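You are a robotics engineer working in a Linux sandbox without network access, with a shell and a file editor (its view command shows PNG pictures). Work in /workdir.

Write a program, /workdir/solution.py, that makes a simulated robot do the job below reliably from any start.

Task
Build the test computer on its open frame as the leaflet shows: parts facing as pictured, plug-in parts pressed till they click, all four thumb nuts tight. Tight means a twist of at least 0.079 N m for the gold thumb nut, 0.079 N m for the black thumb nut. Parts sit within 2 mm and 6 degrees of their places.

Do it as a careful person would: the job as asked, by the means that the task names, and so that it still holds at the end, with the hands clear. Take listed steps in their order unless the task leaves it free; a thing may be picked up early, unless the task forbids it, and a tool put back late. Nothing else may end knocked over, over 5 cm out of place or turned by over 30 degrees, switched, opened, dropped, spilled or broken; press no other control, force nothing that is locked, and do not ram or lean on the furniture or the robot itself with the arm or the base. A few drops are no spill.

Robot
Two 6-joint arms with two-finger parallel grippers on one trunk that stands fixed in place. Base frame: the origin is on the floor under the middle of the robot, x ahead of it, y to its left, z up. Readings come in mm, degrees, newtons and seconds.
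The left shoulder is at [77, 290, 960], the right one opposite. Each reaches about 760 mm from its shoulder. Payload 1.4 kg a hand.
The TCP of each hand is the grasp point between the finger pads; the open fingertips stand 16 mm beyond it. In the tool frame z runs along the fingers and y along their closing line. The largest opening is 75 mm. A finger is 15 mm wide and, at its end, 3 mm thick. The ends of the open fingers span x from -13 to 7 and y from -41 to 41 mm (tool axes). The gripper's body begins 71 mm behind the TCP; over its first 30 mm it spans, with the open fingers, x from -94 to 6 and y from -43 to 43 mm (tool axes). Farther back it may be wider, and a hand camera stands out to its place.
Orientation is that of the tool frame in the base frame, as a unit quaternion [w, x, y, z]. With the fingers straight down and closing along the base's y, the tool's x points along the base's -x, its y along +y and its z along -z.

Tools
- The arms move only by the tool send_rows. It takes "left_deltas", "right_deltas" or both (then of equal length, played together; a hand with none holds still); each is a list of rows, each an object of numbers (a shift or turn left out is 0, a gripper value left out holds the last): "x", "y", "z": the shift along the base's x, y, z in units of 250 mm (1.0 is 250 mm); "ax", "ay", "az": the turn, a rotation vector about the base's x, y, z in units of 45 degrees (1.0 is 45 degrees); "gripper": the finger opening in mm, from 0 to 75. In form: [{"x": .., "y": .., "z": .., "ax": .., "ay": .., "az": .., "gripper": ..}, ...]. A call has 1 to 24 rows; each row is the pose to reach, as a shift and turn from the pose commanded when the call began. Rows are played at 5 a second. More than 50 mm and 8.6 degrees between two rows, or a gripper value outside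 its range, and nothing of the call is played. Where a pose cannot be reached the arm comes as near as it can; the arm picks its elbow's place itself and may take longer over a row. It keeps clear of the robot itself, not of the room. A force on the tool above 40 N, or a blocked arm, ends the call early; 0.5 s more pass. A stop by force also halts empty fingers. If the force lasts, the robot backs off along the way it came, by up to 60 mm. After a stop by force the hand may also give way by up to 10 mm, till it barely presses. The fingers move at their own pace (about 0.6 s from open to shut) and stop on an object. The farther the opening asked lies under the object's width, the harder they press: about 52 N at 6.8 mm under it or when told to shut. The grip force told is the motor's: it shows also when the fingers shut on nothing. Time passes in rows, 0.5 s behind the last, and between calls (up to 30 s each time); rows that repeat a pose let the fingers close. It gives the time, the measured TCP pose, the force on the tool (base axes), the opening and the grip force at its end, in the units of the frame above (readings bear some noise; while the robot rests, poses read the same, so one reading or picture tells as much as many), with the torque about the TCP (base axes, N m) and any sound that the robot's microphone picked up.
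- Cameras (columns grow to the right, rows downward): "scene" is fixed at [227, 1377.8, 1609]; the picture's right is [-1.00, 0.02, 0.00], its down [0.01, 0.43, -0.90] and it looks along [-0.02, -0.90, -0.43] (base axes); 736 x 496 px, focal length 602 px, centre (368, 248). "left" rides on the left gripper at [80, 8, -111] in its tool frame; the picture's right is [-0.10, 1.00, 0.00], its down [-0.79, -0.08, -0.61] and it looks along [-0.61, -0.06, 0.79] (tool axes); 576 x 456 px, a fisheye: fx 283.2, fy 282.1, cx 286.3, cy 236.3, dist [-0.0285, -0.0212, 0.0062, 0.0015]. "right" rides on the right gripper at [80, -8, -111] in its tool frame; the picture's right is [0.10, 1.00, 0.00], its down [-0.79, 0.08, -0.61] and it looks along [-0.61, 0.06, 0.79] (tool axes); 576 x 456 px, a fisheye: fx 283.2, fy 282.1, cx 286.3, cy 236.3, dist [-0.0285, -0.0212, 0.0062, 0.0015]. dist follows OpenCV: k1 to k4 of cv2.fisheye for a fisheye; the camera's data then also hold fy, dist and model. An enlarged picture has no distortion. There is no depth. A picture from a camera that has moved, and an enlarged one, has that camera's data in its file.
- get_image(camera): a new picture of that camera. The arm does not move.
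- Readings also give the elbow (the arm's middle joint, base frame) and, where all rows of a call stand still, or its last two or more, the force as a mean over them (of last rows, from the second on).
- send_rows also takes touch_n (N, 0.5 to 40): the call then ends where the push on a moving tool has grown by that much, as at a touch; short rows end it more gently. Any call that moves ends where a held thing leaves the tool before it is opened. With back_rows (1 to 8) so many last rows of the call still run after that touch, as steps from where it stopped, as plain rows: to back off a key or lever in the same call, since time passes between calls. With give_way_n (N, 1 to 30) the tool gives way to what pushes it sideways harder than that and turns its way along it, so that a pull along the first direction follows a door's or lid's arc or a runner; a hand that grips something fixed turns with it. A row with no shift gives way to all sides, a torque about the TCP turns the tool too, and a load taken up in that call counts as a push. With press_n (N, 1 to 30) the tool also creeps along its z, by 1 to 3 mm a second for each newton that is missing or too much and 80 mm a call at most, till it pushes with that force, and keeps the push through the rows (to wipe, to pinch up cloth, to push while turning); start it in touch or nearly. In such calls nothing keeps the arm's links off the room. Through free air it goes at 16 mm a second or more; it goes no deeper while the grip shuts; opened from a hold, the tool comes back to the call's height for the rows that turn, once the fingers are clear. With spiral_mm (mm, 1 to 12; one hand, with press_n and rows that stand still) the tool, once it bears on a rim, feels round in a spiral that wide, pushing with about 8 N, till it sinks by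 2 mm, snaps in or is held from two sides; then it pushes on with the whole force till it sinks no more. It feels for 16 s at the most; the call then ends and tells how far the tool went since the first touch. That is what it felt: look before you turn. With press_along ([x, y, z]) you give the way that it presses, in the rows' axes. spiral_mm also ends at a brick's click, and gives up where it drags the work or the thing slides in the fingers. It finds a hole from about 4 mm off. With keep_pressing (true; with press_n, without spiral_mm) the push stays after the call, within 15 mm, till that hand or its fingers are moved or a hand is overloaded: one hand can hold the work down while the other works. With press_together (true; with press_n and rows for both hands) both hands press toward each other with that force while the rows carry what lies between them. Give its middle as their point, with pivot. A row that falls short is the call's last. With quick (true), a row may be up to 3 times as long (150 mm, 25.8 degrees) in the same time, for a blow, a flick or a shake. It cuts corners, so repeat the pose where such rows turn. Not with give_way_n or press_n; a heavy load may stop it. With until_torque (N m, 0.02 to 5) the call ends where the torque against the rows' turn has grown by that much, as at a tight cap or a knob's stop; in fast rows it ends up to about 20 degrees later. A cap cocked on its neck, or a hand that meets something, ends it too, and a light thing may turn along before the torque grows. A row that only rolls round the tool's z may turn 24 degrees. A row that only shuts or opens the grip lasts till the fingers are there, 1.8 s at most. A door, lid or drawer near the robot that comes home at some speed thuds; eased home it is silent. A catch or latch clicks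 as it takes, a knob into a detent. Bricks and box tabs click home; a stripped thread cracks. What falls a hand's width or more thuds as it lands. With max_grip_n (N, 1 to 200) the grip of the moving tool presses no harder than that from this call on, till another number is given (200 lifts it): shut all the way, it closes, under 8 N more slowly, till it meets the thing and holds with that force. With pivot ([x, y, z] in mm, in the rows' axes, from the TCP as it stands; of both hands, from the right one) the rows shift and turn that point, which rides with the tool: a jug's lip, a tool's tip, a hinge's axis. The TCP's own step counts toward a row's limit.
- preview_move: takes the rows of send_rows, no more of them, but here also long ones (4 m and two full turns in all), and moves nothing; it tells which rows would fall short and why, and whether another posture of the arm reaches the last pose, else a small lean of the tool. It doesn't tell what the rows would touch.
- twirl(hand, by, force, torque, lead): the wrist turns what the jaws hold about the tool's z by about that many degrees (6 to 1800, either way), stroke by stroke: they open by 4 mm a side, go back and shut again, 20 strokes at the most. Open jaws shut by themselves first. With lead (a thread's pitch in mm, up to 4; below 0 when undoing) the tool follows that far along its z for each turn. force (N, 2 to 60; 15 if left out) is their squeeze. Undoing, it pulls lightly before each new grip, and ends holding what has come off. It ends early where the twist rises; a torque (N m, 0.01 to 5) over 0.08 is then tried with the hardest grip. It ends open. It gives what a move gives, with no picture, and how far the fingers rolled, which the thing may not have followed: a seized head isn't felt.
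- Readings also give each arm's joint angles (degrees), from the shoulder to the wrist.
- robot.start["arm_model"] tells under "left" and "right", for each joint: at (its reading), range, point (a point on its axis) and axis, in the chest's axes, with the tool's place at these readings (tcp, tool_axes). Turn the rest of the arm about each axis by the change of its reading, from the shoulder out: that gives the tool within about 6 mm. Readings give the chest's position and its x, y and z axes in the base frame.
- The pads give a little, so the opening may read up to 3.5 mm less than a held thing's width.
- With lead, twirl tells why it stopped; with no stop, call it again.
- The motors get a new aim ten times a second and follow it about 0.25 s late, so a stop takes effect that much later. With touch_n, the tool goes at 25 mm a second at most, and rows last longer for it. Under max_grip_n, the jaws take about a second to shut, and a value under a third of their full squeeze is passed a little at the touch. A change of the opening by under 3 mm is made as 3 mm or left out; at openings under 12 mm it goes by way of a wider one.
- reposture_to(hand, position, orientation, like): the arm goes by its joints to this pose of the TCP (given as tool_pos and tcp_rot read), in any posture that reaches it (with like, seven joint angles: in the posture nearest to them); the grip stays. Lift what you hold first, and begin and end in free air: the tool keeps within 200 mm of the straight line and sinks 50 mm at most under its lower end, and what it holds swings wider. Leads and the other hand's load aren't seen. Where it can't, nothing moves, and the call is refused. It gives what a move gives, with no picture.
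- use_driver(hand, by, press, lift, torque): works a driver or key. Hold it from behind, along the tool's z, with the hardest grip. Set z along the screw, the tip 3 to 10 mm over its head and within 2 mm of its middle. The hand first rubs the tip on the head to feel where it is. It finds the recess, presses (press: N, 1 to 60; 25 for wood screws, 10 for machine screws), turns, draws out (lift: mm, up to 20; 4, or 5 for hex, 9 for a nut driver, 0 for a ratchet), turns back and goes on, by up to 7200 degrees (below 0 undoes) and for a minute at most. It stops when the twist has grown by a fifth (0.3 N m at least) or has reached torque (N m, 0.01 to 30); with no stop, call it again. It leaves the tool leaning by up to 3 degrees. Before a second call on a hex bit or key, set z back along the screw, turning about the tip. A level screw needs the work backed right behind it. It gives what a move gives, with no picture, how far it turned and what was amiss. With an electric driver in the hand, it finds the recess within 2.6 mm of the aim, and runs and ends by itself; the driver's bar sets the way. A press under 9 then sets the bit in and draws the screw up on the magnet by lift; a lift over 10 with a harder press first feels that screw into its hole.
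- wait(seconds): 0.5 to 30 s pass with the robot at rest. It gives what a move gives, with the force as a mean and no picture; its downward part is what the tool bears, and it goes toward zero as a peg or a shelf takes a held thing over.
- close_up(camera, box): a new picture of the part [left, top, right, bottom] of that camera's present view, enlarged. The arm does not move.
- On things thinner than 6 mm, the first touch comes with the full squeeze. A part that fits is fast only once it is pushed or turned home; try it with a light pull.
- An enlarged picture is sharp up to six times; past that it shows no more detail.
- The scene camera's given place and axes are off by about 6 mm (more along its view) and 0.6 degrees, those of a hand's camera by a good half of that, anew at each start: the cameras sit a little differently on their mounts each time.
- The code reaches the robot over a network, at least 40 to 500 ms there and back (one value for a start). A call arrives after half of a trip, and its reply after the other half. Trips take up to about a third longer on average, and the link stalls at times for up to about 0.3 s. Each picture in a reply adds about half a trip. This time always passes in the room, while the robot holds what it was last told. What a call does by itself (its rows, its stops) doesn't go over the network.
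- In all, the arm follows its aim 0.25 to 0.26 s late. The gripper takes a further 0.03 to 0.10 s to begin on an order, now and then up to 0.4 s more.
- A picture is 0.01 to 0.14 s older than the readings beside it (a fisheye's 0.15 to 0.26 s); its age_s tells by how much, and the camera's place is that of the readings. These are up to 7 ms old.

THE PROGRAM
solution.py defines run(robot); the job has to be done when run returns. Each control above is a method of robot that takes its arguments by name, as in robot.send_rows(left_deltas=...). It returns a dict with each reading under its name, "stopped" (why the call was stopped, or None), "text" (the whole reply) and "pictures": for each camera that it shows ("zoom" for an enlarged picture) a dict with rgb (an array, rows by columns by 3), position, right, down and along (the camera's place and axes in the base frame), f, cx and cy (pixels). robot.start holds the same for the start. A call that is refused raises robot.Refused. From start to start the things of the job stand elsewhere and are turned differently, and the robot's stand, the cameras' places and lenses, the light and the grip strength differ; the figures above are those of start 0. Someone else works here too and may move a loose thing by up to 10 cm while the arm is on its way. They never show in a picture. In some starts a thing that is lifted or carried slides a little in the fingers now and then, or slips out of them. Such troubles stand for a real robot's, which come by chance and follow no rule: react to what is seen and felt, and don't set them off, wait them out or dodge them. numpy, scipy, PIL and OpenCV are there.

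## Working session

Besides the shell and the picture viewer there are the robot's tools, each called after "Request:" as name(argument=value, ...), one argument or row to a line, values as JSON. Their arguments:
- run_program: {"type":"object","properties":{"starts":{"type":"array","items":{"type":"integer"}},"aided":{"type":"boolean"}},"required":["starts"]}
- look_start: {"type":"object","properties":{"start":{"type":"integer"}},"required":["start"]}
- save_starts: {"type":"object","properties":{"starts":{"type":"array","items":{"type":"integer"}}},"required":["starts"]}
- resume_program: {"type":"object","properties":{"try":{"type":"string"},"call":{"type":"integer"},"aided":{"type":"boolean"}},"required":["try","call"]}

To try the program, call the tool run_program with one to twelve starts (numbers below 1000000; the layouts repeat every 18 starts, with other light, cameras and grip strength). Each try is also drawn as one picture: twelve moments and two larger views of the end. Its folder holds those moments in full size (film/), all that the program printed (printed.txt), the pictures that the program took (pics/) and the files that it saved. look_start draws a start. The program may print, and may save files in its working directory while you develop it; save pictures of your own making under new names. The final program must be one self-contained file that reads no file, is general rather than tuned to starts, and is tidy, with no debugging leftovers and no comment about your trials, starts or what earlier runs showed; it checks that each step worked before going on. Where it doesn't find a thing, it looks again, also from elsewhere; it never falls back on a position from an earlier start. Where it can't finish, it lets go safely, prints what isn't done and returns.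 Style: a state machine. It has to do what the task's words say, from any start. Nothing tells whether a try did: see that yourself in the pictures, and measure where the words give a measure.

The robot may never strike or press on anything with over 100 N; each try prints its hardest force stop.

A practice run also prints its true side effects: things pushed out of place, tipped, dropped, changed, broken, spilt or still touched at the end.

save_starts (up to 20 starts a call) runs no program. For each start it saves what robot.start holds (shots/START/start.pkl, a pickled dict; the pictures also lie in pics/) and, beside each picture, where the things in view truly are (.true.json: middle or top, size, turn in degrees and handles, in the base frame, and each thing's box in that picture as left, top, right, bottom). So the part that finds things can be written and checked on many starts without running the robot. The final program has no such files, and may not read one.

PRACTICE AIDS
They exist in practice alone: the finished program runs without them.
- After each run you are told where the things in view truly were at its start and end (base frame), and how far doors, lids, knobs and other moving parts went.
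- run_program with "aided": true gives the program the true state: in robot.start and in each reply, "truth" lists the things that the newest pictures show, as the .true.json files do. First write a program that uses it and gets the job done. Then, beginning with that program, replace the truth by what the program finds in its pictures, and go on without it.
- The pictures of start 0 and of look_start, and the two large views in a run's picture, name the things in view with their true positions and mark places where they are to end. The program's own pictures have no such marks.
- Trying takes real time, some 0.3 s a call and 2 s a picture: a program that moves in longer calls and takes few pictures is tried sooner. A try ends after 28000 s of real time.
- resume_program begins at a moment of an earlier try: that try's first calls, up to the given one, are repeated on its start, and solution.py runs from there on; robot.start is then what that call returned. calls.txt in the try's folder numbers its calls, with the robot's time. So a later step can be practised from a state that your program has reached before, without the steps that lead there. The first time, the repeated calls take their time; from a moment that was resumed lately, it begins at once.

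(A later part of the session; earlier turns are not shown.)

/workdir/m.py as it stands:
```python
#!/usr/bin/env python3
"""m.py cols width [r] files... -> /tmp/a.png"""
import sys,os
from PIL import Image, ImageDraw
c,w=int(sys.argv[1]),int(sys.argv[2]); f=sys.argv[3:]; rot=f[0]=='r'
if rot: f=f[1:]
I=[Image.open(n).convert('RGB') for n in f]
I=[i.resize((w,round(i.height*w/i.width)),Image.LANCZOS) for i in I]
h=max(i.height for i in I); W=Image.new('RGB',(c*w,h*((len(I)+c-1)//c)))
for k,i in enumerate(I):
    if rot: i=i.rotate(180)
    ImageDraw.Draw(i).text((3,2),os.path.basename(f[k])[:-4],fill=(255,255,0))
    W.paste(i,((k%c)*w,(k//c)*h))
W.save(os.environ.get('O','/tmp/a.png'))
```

```bash
cd /workdir && grep -n "black nut" runs/066_start110/printed.txt | cut -c1-200 | head -120
```

```text
23:guess black nut 0.34 [406.94 139.4  747.44]
24:guess black nut 0.44 [410.1  139.69 747.44]
25:009 iden black nut     ok  q0.72 s0.78 c0.67 n364 su2.5 tw[-2.4 -1.8  1.2  0.2  0.   1.4] @[407.7 137.9 741.3]
26:hole black nut 14.85 1.0001085 0.74
27:guess black nut 0.23 [677.49 -29.41 757.37]
28:guess black nut 0.39 [681.13 -35.98 756.58]
29:010 iden black nut     BAD q0.25 s0.16 c0.38 n180 su0.5 tw[-1.6  1.4  0.7 -0.   0.   1.3] @[678.6 -33.1 750.7]
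30:guess black nut 0.16 [461.12 231.1  751.44]
31:guess black nut 0.27 [365.93 303.87 747.44]
32:guess black nut 0.21 [368.   306.45 747.44]
33:guess black nut 0.21 [535.93 301.31 750.64]
34:guess black nut 0.29 [535.33 304.32 750.64]
47:guess black nut 0.42 [514.71   5.15 747.44]
48:guess black nut 0.42 [515.14   6.74 747.44]
49:016 iden black nut     BAD q0.21 s0.11 c0.41 n127 su0.8 tw[-0.4  1.2  0.1 -0.  -0.  -2.2] @[514.7   7.9 740.1]
50:guess black nut 0.36 [537.14   2.96 758.31]
51:guess black nut 0.4 [535.53  -1.2  758.31]
52:017 iden black nut     BAD q0.20 s0.10 c0.38 n127 su0.9 tw[-1.1  0.9 -0.1  0.  -0.1 -1. ] @[534.4  -0.3 750.8]
53:guess black nut 0.02 [ 495.12 -291.1   750.64]
54:guess black nut 0.29 [544.6   79.88 747.44]
55:guess black nut 0.34 [536.15  77.88 747.43]
56:018 iden black nut     BAD q0.31 s0.30 c0.32 n130 su1.0 tw[ 0.1 -0.8 -0.2  0.   0.  -8.2] @[536.3  77.1 739.9]
59:guess black nut 0.42 [538.5    0.92 758.34]
60:guess black nut 0.45 [537.17  -2.1  758.34]
61:021 iden black nut     BAD q0.24 s0.13 c0.43 n186 su0.8 tw[-0.1  1.  -0.3 -0.  -0.  -2.3] @[537.   -1.1 750.6]
62:guess black nut 0.3 [ 483.19 -192.52  758.96]
63:guess black nut 0.25 [ 483.37 -190.39  758.88]
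64:guess black nut 0.35 [759.26 215.97 747.44]
65:guess black nut 0.48 [764.09 214.6  747.44]
66:022 iden black nut     ok  q0.71 s0.83 c0.60 n120 su0.9 tw[ 1.  -0.  -2.3 -0.   0.   1.3] @[765.1 214.6 737.7]
67:hole black nut 14.85 1.014202 0.64
115:choose black nut pick left 1.95 26.9 [ 0.  0. -1.] [411.07 132.26 740.02]
116:== checkpoint 80 pick black nut t=95 real=266
117:046 meas black nut     ok  q0.62 s0.68 c0.57 n347 su0.9 tw[ 0.8 -2.2 -0.2 -0.2  0.  -1.2] @[411.9 130.  739.9]
118:hole black nut 14.85 1.005975 0.92
119:047 meas black nut     ok  q0.52 s0.63 c0.43 n421 su0.7 tw[ 0.4 -0.3 -0.4 -0.1  0.2 -0.2] @[411.5 131.2 739.6]
123:== checkpoint 91 arrange black nut t=133 real=293
124:choose black nut deliver left 0.35 26.9 [-0.  0. -1.] [430.   400.   740.02]
125:== checkpoint 91 deliver black nut t=133 real=295
126:== checkpoint 91 put_down black nut t=133 real=295
127:048 meas black nut     ok  q0.57 s0.65 c0.51 n350 su0.9 tw[-0.   0.  -0.5 -1.3  0.1  0. ] @[430.4 401.1 760.6]
128:== checkpoint 98 arrange black nut t=151 real=317
426:choose black nut pick left 7.38 26.9 [ 0.13  0.48 -0.87] [428.89 399.68 740.02]
427:== checkpoint 458 pick black nut t=986 real=1381
428:133 meas black nut     ok  q0.71 s0.73 c0.69 n305 su1.0 tw[-0.4  0.4  1.1 -0.9  0.1  0.4] @[428.5 400.  741.1]
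429:hole black nut 14.85 0.9922858 0.57
430:134 meas black nut     ok  q0.60 s0.64 c0.56 n415 su0.9 tw[-0.5 -0.4  0.5 -0.3  0.3  0.1] @[428.1 399.6 740.9]
434:choose black nut deliver left 4.35 26.9 [ 0.48  0.13 -0.87] [504.4   78.35 775.13]
435:== checkpoint 469 deliver black nut t=1010 real=1403
437:136 meas black nut     ok  q0.68 s0.72 c0.65 n194 su0.4 tw[-0.2  0.1  0.3  0.   0.4  0. ] @[502.4  79.3 797.7]
439:138 meas black nut     ok  q0.62 s0.66 c0.58 n220 su0.5 tw[-0.5 -0.2  0.2 -0.   0.   0.1] @[504.1  77.5 785.4]
444:== checkpoint 480 tighten black nut t=1037 real=1460
462:== checkpoint 516 check black nut t=1148 real=1706
465:140 meas black nut     ok  q0.61 s0.63 c0.58 n391 su0.7 tw[ 0.3 -0.   0.3  0.5  0.2 -0. ] @[504.8  78.3 775.4]
467:== checkpoint 519 accept black nut t=1150 real=1710
468:choose black nut
469:== checkpoint 519 coax black nut t=1150 real=1711
470:coax black nut drag left -29.52 0.0 [-52.73  60.25   0.  ] [710.   275.   740.01]
471:== checkpoint 519 drag black nut t=1150 real=1712
472:141 meas black nut     ok  q0.60 s0.68 c0.53 n242 su4.4 tw[ 6.2  2.3 -5.2  0.8  0.7 -0.6] @[768.8 217.2 734.8]
473:hole black nut 14.85 1.0028614 0.47
474:142 iden black nut     BAD q0.40 s0.37 c0.44 n547 su1.6 tw[  0.5  -0.5   0.7  -0.   -0.1 -13.3] @[770.8 211.3 747.4]
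477:== checkpoint 527 recover black nut t=1173 real=1732
478:== checkpoint 531 review black nut t=1180 real=1737
479:143 meas black nut     ok  q0.43 s0.38 c0.49 n184 su3.8 tw[-0.2 -8.7 -0.7 -0.5  0.3 -0.9] @[767.8 207.3 739. ]
480:choose black nut
481:== checkpoint 535 coax black nut t=1187 real=1745
482:coax black nut drag left 10.27 0.0 [-38.87  41.43   0.  ] [729.98 255.03 739.68]
483:== checkpoint 535 drag black nut t=1187 real=1747
484:144 meas black nut     BAD q0.33 s0.25 c0.44 n248 su4.4 tw[ 2.8 -7.3  0.2 -0.6 -0.1 -0.2] @[771.7 206.2 739.9]
485:== checkpoint 538 search black nut t=1195 real=1754
486:guess black nut 0.6 [769.09 207.93 749.55]
487:guess black nut 0.74 [770.52 208.58 749.07]
489:145 iden black nut     BAD q0.55 s0.64 c0.48 n141 su3.3 tw[ 6.9 -1.2 -4.1 -0.1  0.2 27.2] @[781.4 214.8 742.6]
491:146 iden black nut     BAD q0.46 s0.41 c0.52 n153 su3.2 tw[ 0.7 -3.8  0.7  4.6 -7.7 -1.4] @[770.5 210.4 740.5]
492:guess black nut 0.76 [769.11 209.04 749.92]
493:guess black nut 0.73 [769.28 208.96 749.94]
495:147 iden black nut     ok  q0.57 s0.66 c0.49 n133 su1.1 tw[ 4.7  0.4 -3.7  5.1 -3.9  4.4] @[781.3 214.9 742.1]
496:hole black nut 14.85 1.0189742 0.41
497:choose black nut
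498:== checkpoint 544 coax black nut t=1201 real=1770
499:== checkpoint 544 make_room black nut t=1201 real=1771
500:Trouble in 'make_room': the black nut cannot be got hold of
501:== checkpoint 544 recover black nut t=1201 real=1771
502:== checkpoint 547 review black nut t=1211 real=1775
503:guess black nut 0.27 [767.21 207.39 749.64]
504:guess black nut 0.64 [768.02 207.13 749.4 ]
506:148 iden black nut     BAD q0.47 s0.42 c0.54 n130 su1.7 tw[ 6.6 -3.5 -5.8 -1.2  6.3 11.1] @[779.  202.9 737.7]
507:guess black nut -0.31 [560.96 103.45 789.59]
508:guess black nut -0.4 [532.04 109.44 772.11]
509:guess black nut -0.01 [443.28  97.85 778.91]
510:guess black nut 0.22 [479.07 144.71 760.4 ]
511:guess black nut 0.06 [478.3  144.27 760.52]
513:149 iden black nut     BAD q0.52 s0.68 c0.40 n118 su3.3 tw[-2.2 -3.8  0.6  3.2 -1.9  2.2] @[776.8 210.9 745.5]
514:guess black nut 0.63 [767.82 206.43 749.81]
515:guess black nut 0.64 [767.84 206.68 749.71]
517:150 iden black nut     BAD q0.47 s0.41 c0.53 n136 su1.8 tw[-5.1  1.7  3.6 -3.  12.6 -1.6] @[767.4 206.7 747.8]
518:== checkpoint 553 search black nut t=1215 real=1791
520:guess black nut 0.27 [767.53 208.65 749.84]
521:guess black nut 0.68 [767.76 206.5  749.51]
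523:151 iden black nut     BAD q0.46 s0.54 c0.40 n145 su1.4 tw[ 5.3 -1.9 -3.2  4.1 -2.   7.6] @[777.7 210.3 744.2]
524:guess black nut -0.27 [557.9  102.93 790.21]
525:guess black nut 0.24 [473.51 144.42 759.87]
526:guess black nut 0.08 [473.89 143.44 760.6 ]
527:guess black nut -0.14 [540.24  80.31 771.94]
528:guess black nut -0.04 [ 496.33 -110.9   748.04]
530:152 iden black nut     BAD q0.51 s0.62 c0.41 n132 su3.7 tw[-0.6 -5.1 -1.4  1.6 -3.8  1.1] @[778.6 209.6 743.4]
531:guess black nut 0.64 [768.28 206.71 749.42]
532:guess black nut 0.65 [767.21 206.86 749.95]
534:153 iden black nut     BAD q0.53 s0.53 c0.53 n196 su4.0 tw[-24.8  12.5  23.   12.5   8.7   2.5] @[746.2 217.3 766.9]
535:== checkpoint 560 search black nut t=1222 real=1803
536:guess black nut 0.49 [767.7  206.37 749.53]
537:guess black nut 0.72 [768.51 206.92 749.7 ]
539:154 iden black nut     BAD q0.52 s0.64 c0.42 n124 su1.5 tw[ -0.7  -1.    1.   -0.   -0.  -12.6] @[773.7 212.6 747.7]
540:guess black nut -0.33 [556.69 103.28 791.54]
541:guess black nut 0.03 [558.89 149.58 758.12]
542:guess black nut -0.01 [537.77  76.01 771.77]
543:guess black nut -0.31 [522.06 121.26 779.35]
544:== checkpoint 563 search black nut t=1229 real=1811
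545:guess black nut -0.1 [772.58 201.84 747.89]
```

```bash
cd /workdir && sed -n 468,480p runs/066_start110/printed.txt | cut -c1-220; echo ...; grep -n "Trouble\|checkpoint.*accept\|^choose black\|^coax\|Not done\|GIVING" runs/066_start110/printed.txt | sed -n 8,70p | cut -c1-180
```

```text
choose black nut
== checkpoint 519 coax black nut t=1150 real=1711
coax black nut drag left -29.52 0.0 [-52.73  60.25   0.  ] [710.   275.   740.01]
== checkpoint 519 drag black nut t=1150 real=1712
141 meas black nut     ok  q0.60 s0.68 c0.53 n242 su4.4 tw[ 6.2  2.3 -5.2  0.8  0.7 -0.6] @[768.8 217.2 734.8]
hole black nut 14.85 1.0028614 0.47
142 iden black nut     BAD q0.40 s0.37 c0.44 n547 su1.6 tw[  0.5  -0.5   0.7  -0.   -0.1 -13.3] @[770.8 211.3 747.4]
   #526 send_rows [] stopped in row 16 (left hand): the force on the tool passed its limit at 40 N (the readings are from after the stop); the commanded pose is now the measured one []
Trouble in 'drag': the left arm was stopped: stopped in row 16 (left hand): the force on the tool passed its limit at 40 N (the readings are from after the stop); the commanded pose is now the measured one
== checkpoint 527 recover black nut t=1173 real=1732
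== checkpoint 531 review black nut t=1180 real=1737
143 meas black nut     ok  q0.43 s0.38 c0.49 n184 su3.8 tw[-0.2 -8.7 -0.7 -0.5  0.3 -0.9] @[767.8 207.3 739. ]
choose black nut
...
349:coax processor drag left -43.32 0.0 [-36.7   -6.42   0.  ] [470.15  30.01 766.37]
376:== checkpoint 411 accept processor t=896 real=1252
397:== checkpoint 431 accept contact frame t=934 real=1306
425:== checkpoint 458 accept heat sink t=986 real=1381
426:choose black nut pick left 7.38 26.9 [ 0.13  0.48 -0.87] [428.89 399.68 740.02]
434:choose black nut deliver left 4.35 26.9 [ 0.48  0.13 -0.87] [504.4   78.35 775.13]
467:== checkpoint 519 accept black nut t=1150 real=1710
468:choose black nut
470:coax black nut drag left -29.52 0.0 [-52.73  60.25   0.  ] [710.   275.   740.01]
476:Trouble in 'drag': the left arm was stopped: stopped in row 16 (left hand): the force on the tool passed its limit at 40 N (the readings are from after the stop); the commanded
480:choose black nut
482:coax black nut drag left 10.27 0.0 [-38.87  41.43   0.  ] [729.98 255.03 739.68]
497:choose black nut
500:Trouble in 'make_room': the black nut cannot be got hold of
572:choose black nut
574:coax black nut drag left -25.46 0.0 [-56.63 -39.31   0.  ] [714.91 162.44 745.93]
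578:choose black nut
581:Trouble in 'make_room': the black nut cannot be got hold of
632:choose black nut
635:Trouble in 'make_room': the black nut cannot be got hold of
646:choose black nut
649:Trouble in 'make_room': the black nut cannot be got hold of
710:choose black nut
712:coax black nut drag left -30.52 0.0 [-76.49 -56.4    0.  ] [690.02 147.36 747.86]
716:choose black nut
719:Trouble in 'make_room': the black nut cannot be got hold of
748:choose black nut
750:coax black nut drag left -26.43 0.0 [-57.38 -40.49   0.  ] [715.45 168.73 745.54]
757:Trouble in 'drag': the left arm was stopped: stopped in row 12 (left hand): the force on the tool passed its limit at 40 N (the readings are from after the stop); the commanded
760:choose black nut
763:Trouble in 'make_room': the black nut cannot be got hold of
780:!!!! GIVING UP black nut
828:== checkpoint 728 accept power module t=1565 real=2263
865:== checkpoint 761 accept memory t=1636 real=2380
902:== checkpoint 794 accept memory t=1706 real=2519
913:Trouble in 'hand_over': the right arm was stopped: stopped in row 4 (right hand): the held thing left the tool; the commanded pose is now the measured one
957:== checkpoint 858 accept cooler t=1880 real=2779
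1011:== checkpoint 921 accept fan t=2038 real=3043
1079:== checkpoint 1002 accept button t=2213 real=3290
1111:== checkpoint 1030 accept drive t=2270 real=3385
1156:== checkpoint 1080 accept card t=2386 real=3563
```

```bash
cd /workdir && grep -n "Trouble\|checkpoint.*accept\|Not done\|GIVING\|SKIP" runs/066_start117/printed.txt | cut -c1-150; cat dev/go.py; ./m.py 2 900 runs/066_start117/m102.jpg runs/066_start117/m124.jpg runs/066_start117/m126.jpg runs/066_start117/m130.jpg
```

```text
102:Trouble in 'pick': the fingers shut to 28 mm on the button
177:== checkpoint 198 accept mainboard t=333 real=480
229:== checkpoint 273 accept gold nut t=525 real=762
281:Trouble in 'deliver': the gold nut does not catch its thread
321:== checkpoint 393 accept gold nut t=848 real=1277
332:Trouble in 'deliver': the left arm was stopped: stopped in row 5 (left hand): the held thing left the tool; the commanded pose is now the measured
359:Trouble in 'hand_over': the left arm was stopped: stopped in row 8 (left hand): the held thing left the tool; the commanded pose is now the measur
409:== checkpoint 493 accept processor t=1037 real=1509
422:Trouble in 'make_room': the contact frame cannot be got hold of
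429:Trouble in 'make_room': the contact frame cannot be got hold of
440:Trouble in 'make_room': the contact frame cannot be got hold of
448:Trouble in 'make_room': the contact frame cannot be got hold of
455:Trouble in 'make_room': the contact frame cannot be got hold of
462:Trouble in 'make_room': the contact frame cannot be got hold of
470:Trouble in 'make_room': the contact frame cannot be got hold of
477:Trouble in 'make_room': the contact frame cannot be got hold of
481:!!!! GIVING UP contact frame
549:== checkpoint 633 accept heat sink t=1259 real=1805
588:Trouble in 'tighten': the fingers have slipped off the black nut
598:Trouble in 'tighten': the fingers have slipped off the black nut
610:== checkpoint 725 accept black nut t=1470 real=2126
644:== checkpoint 772 accept black nut t=1604 real=2341
694:== checkpoint 827 accept power module t=1724 real=2526
756:== checkpoint 906 accept memory t=1902 real=2813
806:== checkpoint 960 accept memory t=2030 real=3003
816:Trouble in 'pick': the left arm was stopped: stopped in row 12 (left hand): the arm was blocked (hand on something outside); the commanded pose is
875:== checkpoint 1058 accept cooler t=2268 real=3328
992:== checkpoint 1223 accept fan t=2646 real=3745
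1027:== checkpoint 1272 accept button t=2753 real=3865
1062:== checkpoint 1312 accept drive t=2857 real=4005
1134:== checkpoint 1399 accept card t=3047 real=4307
OPT={}
import re
def start_number():
    m=re.search(r'start(\d+)',os.getcwd()); print('cwd',os.getcwd()); return int(m.group(1)) if m else -1
DROPS={}; RNG=np.random.default_rng(5); JOB=[None]
_carry=Skills.carry_to
def _carry_to(K,arm,thing,seat):
    if thing.name not in DROPS: return _carry(K,arm,thing,seat)
    if DROPS[thing.name]>0:
        DROPS[thing.name]-=1; K.make_way(arm)
        q=within_range(arm.calibration.exact(K.place(seat)@pose((0,0,seat.rim+16))@inverse(thing.local)))
        rows=arm.timed(arm.commands(K.planner.way(arm,q)),30.); k=RNG.integers(1,max(2,int(.6*len(rows))))
        arm.play(rows[:k]); p=thing.middle
        arm.play(rows[k:k+2]+rows[k+1:k+2],min(75.,arm.opening+14)); arm.goal=arm.posture.q.copy()
        raise Trouble('DROP %s at %s'%(thing.name,p.round()))
    if not OPT.get('only') or thing.name=='mainboard': return _carry(K,arm,thing,seat)
    job=JOB[0]; print('RECOVERED',thing.name); job.steps[:]=[s for s in job.steps if s.name!=thing.name]
    job.troubles,job.searches,job.coaxings,job.shunned=-1,0,0,[]
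    K.lay_down(arm); raise Trouble('next')
Skills.carry_to=_carry_to
ALL={'mainboard':1,'gold nut':2,'processor':2,'contact frame':2,'heat sink':2,'black nut':1,'power module':1,'memory':2,'cooler':1,'fan':1,'button':1,'drive':2,'card':2}
def run(robot):
    start_number()
    if 'at' in OPT:
        robot,job=restore(robot,*(which(robot,OPT['at']) if isinstance(OPT['at'],list) else OPT['at'])); fresh(job)
        if 'state' in OPT: job.state=OPT['state']
        if 'prep' in OPT: OPT['prep'](job)
    else:
        robot=Proxy(robot); job=Job(robot)
    JOB[0]=job
    if 'per' in OPT:
        job.advance(); OPT.update(OPT['per'](job.scene.bench.pose[:2,3],job.scene.computer))
    DROPS.update(OPT.get('drops',{}))
    drive(robot,job,until=OPT.get('until'),stop_on_trouble=OPT.get('stop',False),skip=OPT.get('skip',()),patience=OPT.get('patience',99),cap=OPT.get('cap',5400))
```

View /tmp/a.png

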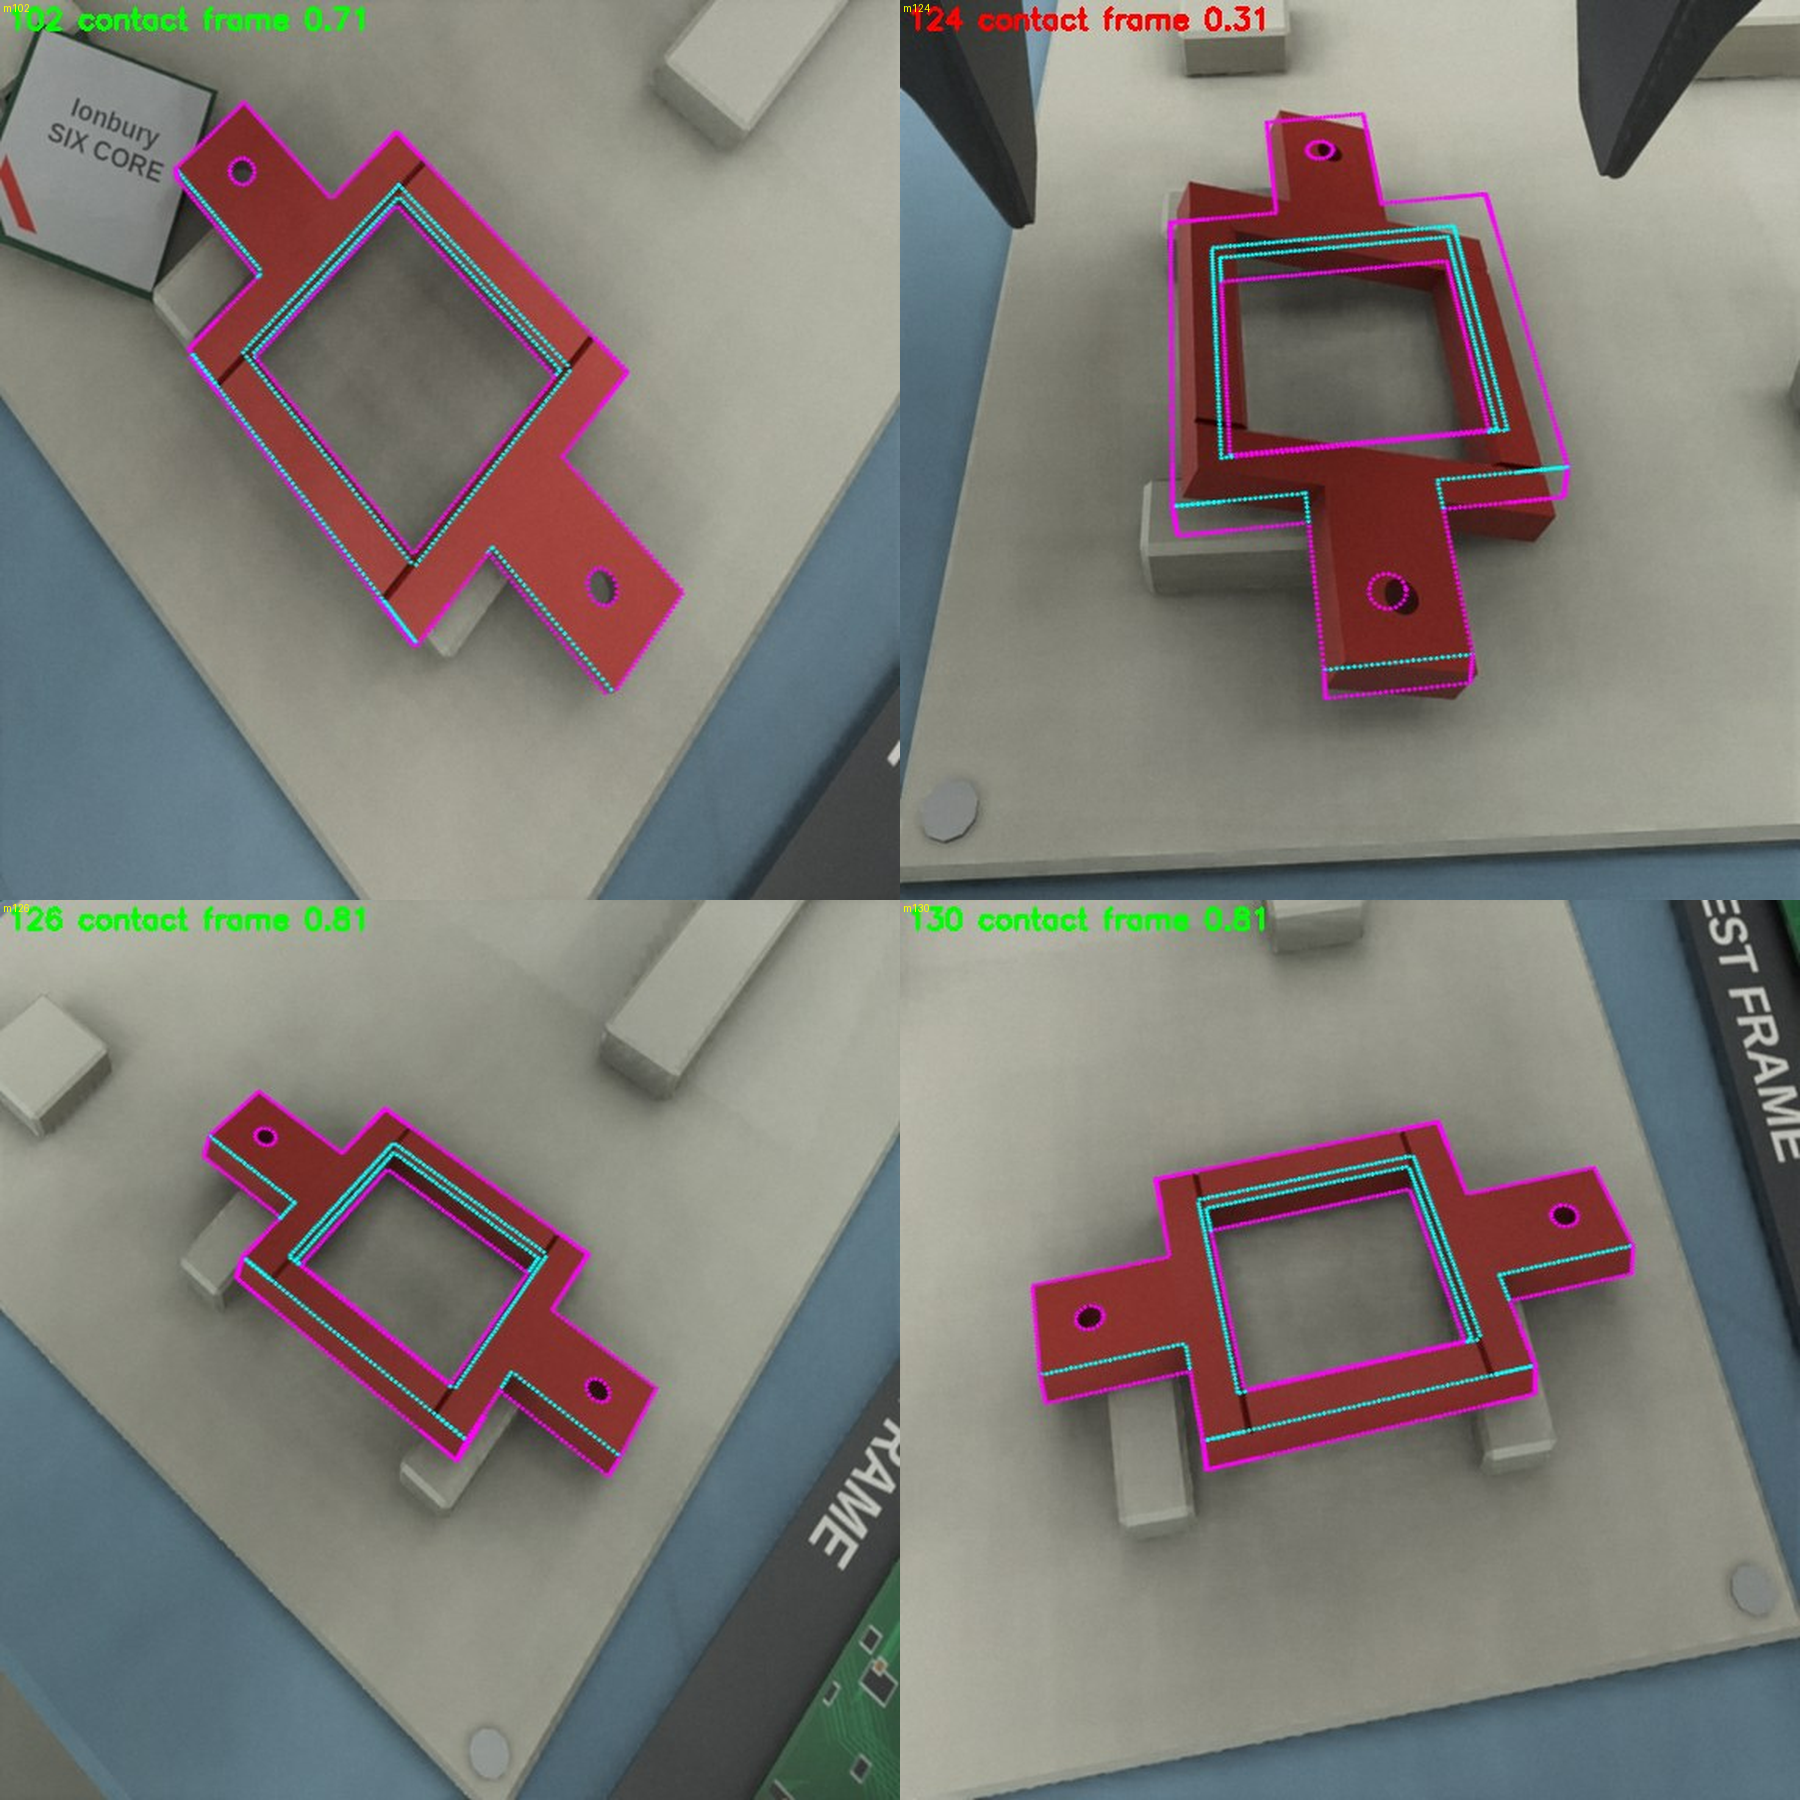

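```bash
cd /workdir && cat src/d_parts.py
```

```text
# --------------------------------------------------------------------- kinds

class Pinch:
    """Two opposite faces for the fingers: their middle, the direction across them, their measures and a cost."""

    def __init__(self, middle, across, width, length, height, bites=(7.0, 13.0, 22.0), up=UP, cost=0.0):
        self.middle, self.across, self.width, self.cost = np.array(middle, float), np.array(across, float), width, cost
        self.face = np.array([np.cross(up, across), up], float)
        self.size, self.bites = np.array([length, height], float), bites


class Mark:
    """A telling colour of a shape, where it is and about how much of it shows."""

    def __init__(self, shape, colour):
        marked = [solid for solid in shape.solids if np.abs(solid.colour - colour).max() < 25]
        areas = np.array([ConvexHull(solid.corners).area for solid in marked])
        self.colour, self.patch = colour, min(areas.sum() / 4, 1.5 * shape.radius ** 2)
        self.at = marked[areas.argmax()].corners.mean(0) if areas.max() > 0.4 * areas.sum() else shape.middle


class Kind:
    """A sort of thing: its shape, telling colours, weight in newtons, how often it repeats round z and where to press it."""

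    def __init__(self, shape, colours, weight, pinches=(), repeats=1, centre=None, rests=None, crown=(0, 0), bored=False):
        self.shape, self.weight, self.pinches, self.repeats, self.bored = shape, weight, pinches, repeats, bored
        self.marks = [Mark(shape, colour) for colour in np.reshape(colours, (-1, 3)).astype(float)]
        self.centre = shape.middle if centre is None else np.array(centre, float)
        self.rests = rests or self.find_rests()
        above = np.array([(*crown, 150.0)]) + [(x, y, 0) for x in (-3, 0, 3) for y in (-3, 0, 3)]
        self.crown = np.array([*crown, 150 - min(150, *(shape.cast(point, -UP[None])[0][0] for point in above))])

    def skin(self):
        """Points on its outside, for checking that it is carried clear."""
        hull = ConvexHull(self.shape.corners)
        sides = self.shape.corners[np.vstack([hull.simplices[:, :2], hull.simplices[:, 1:], hull.simplices[:, ::2]])]
        points = np.vstack([self.shape.corners[hull.vertices], points_along(sides, 6.0)[0]])
        return points[spaced(points, range(len(points)), 9.0, 400)]

    def stands(self):
        """The poses in which it may be left. A small thing may also be left leaning, to fall onto its foot."""
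        turns = [pose(axes=rz(angle)) for angle in range(0, 360, 360 // min(self.repeats, 4))]
        stands = [rest @ each for rest in self.rests for each in ([pose()] if rest[2, 2] > 0.99 else turns) if rest[2, 2] > -0.9]
        leaning = [pose(axes=turn(21.0 * rz(angle)[:, 0])) for angle in range(0, 360, 90) if self.shape.radius < 20]
        return stands, [raised(frame, -apply(frame, self.shape.corners)[:, 2].min()) for frame in leaning]

    def find_rests(self):
        """The poses in which it lies firmly on a level top, upright ones first."""
        hull = ConvexHull(self.shape.corners)
        rests, seen = [], []
        for plane in sorted(hull.equations, key=lambda plane: plane[2]):
            down = plane[:3]
            key = np.r_[down[2], math.hypot(*down[:2]) * np.exp(1j * self.repeats * math.atan2(down[1], down[0]))]
            if any(np.abs(key - other).max() < 0.1 for other in seen):
                continue
            hinge = np.cross(down, -UP) if abs(down[2]) < 0.9999 else np.array([1.0, 0.0, 0.0])
            rest = pose(axes=turn(unit(hinge) * math.degrees(math.acos(np.clip(-down[2], -1, 1)))))
            centre, corners = apply(rest, self.centre), apply(rest, self.shape.corners)
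            floor = corners[:, 2].min()
            foot = cv2.convexHull(corners[corners[:, 2] < floor + 0.1, :2].astype(np.float32))
            if cv2.pointPolygonTest(foot, tuple(centre[:2]), True) > 0.09 * (centre[2] - floor):
                seen.append(key)
                rests.append(shifted(rest, (-centre[0], -centre[1], -floor)))
        return rests


ALONG_X, ALONG_Y = (1, 0, 0), (0, 1, 0)


def square_pinches(width, zs):
    return [Pinch((0, 0, sum(zs) / 2), across, width, width, zs[1] - zs[0]) for across in (ALONG_X, ALONG_Y)]


def nut_kind(colour, knurl, top):
    pinches = [Pinch((0, 0, 6.8), rz(angle)[:, 0], 13.5, 13.5, 13.5, (7.0, 10.0)) for angle in range(0, 180, 15)]
    return Kind(nut_model(knurl, top), colour, 0.1, pinches, 16, bored=True)


def catalogue():
    spacers = [Pinch((x, y, PLATE_TOP + 5), rz(angle)[:, 0], 8.5, 9, 10, (7.5,)) for x, y in STUDS for angle in (0, 60, 120)]
    board = [Pinch((-53.5, 0, 3.5), ry(-lean)[:, 0], 27.3, 50, 7, (6.0 - 0.28 * lean,), ry(-lean)[:, 2], 5.0 * lean) for lean in (0, 3, 5)]
    cooler = [Pinch((0, 0, 70.6), ALONG_X, 35.8, 79.8, 70.3), *square_pinches(37, (0, 13)),
              *(Pinch((0, y, 70.6), UP, 70.3, 50, 35.8, (5.7,), ALONG_X, 2.0) for y in (-6, 0, 6)),
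              *(Pinch((x, side * 41.8, 39), ALONG_Y, 3, 26, 14, (10.0, 12.0)) for x in (-28, -30, -32) for side in (1, -1))]
    card = [Pinch((-11, 7.5, 41), ALONG_Y, 16.7, 109, 50), Pinch((-11, 8.3, 41.1), UP, 49.8, 50, 15, (11.0,), ALONG_Y),
            Pinch((0, 0, 34), UP, 68, 50, 3.4, (6.2,), ALONG_Y)]
    processor = [*(Pinch((0, 0, 2.3), across, 40, 26, 4.7, (4.0,)) for across in (ALONG_X, ALONG_Y)),
                 Pinch((0, 0, 2.35), UP, 4.7, 37, 37, (11.0,), ALONG_X)]
    contact_frame = [Pinch((0, 0, 3.5), ALONG_X, 54, 50, 7, (6.0, 8.0)),
                     *(Pinch((0, side * 45, 3.5), ALONG_X, 18, 12, 7, (6.0, 8.0)) for side in (1, -1)),
                     *(Pinch((side * 23, 0, 3.5), UP, 7, 50, 8, (9.0,), ALONG_X) for side in (1, -1))]
    return {
        "frame": Kind(frame_model(), (60, 61, 61), 24.0, spacers),
        "mainboard": Kind(board_model(), GREEN, 3.4, board, centre=(15, 0, 5)),
        "gold nut": nut_kind(GOLD, GOLD, GOLD),
        "black nut": nut_kind(BLACK, (27, 29, 30), (46, 48, 48)),
        "processor": Kind(processor_model(), (SILVER, GREEN, SCARLET), 0.3, processor),
        "contact frame": Kind(contact_frame_model(), RED, 0.3, contact_frame, 2),
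        "heat sink": Kind(heat_sink_model(), (34, 57, 96), 0.1, square_pinches(20, (0, 17.9)), 4, (0, 0, 7)),
        "power module": Kind(power_model(), ((175, 148, 50), GREY), 0.3, [Pinch((-8, 0.2, 24), ALONG_Y, 8.1, 30, 25),
                                                                          Pinch((0, 0, 5.5), ALONG_X, 50, 8, 11, (6.5,))]),
        "memory": Kind(memory_model(), (94, 72, 140), 0.3, [Pinch((0, 0, 20), ALONG_X, 7, 129, 24),
                                                            Pinch((0, 0, 16.4), UP, 32.8, 50, 6.8, (5.8,), ALONG_X)]),
        "cooler": Kind(cooler_model(), (COPPER, BLACK), 2.5, cooler, centre=(-3, 0, 52)),
        "fan": Kind(fan_model(), (46, 48, 48), 0.8, [Pinch((0, 0, 0), ALONG_X, 25, 80, 80)],
                    rests=[*(pose((0, 0, 40), rx(roll)) for roll in (0, 90, -90, 180)), *(pose((0, 0, 12.5), ry(tilt)) for tilt in (90, -90))]),
        "button": Kind(button_model(), BLACK, 0.1, square_pinches(16, (0.8, 17.1)), 4),
        "drive": Kind(drive_model(), (70, 126, 130), 0.6, [Pinch((0, 0, 50), ALONG_Y, 7, 70, 100),
                                                           Pinch((0, 0, 40), ALONG_X, 70, 7, 50, (6.0,))]),
        "card": Kind(card_model(), ((128, 60, 62), BLACK), 1.5, card, crown=(0, 9.5)),
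    }
```

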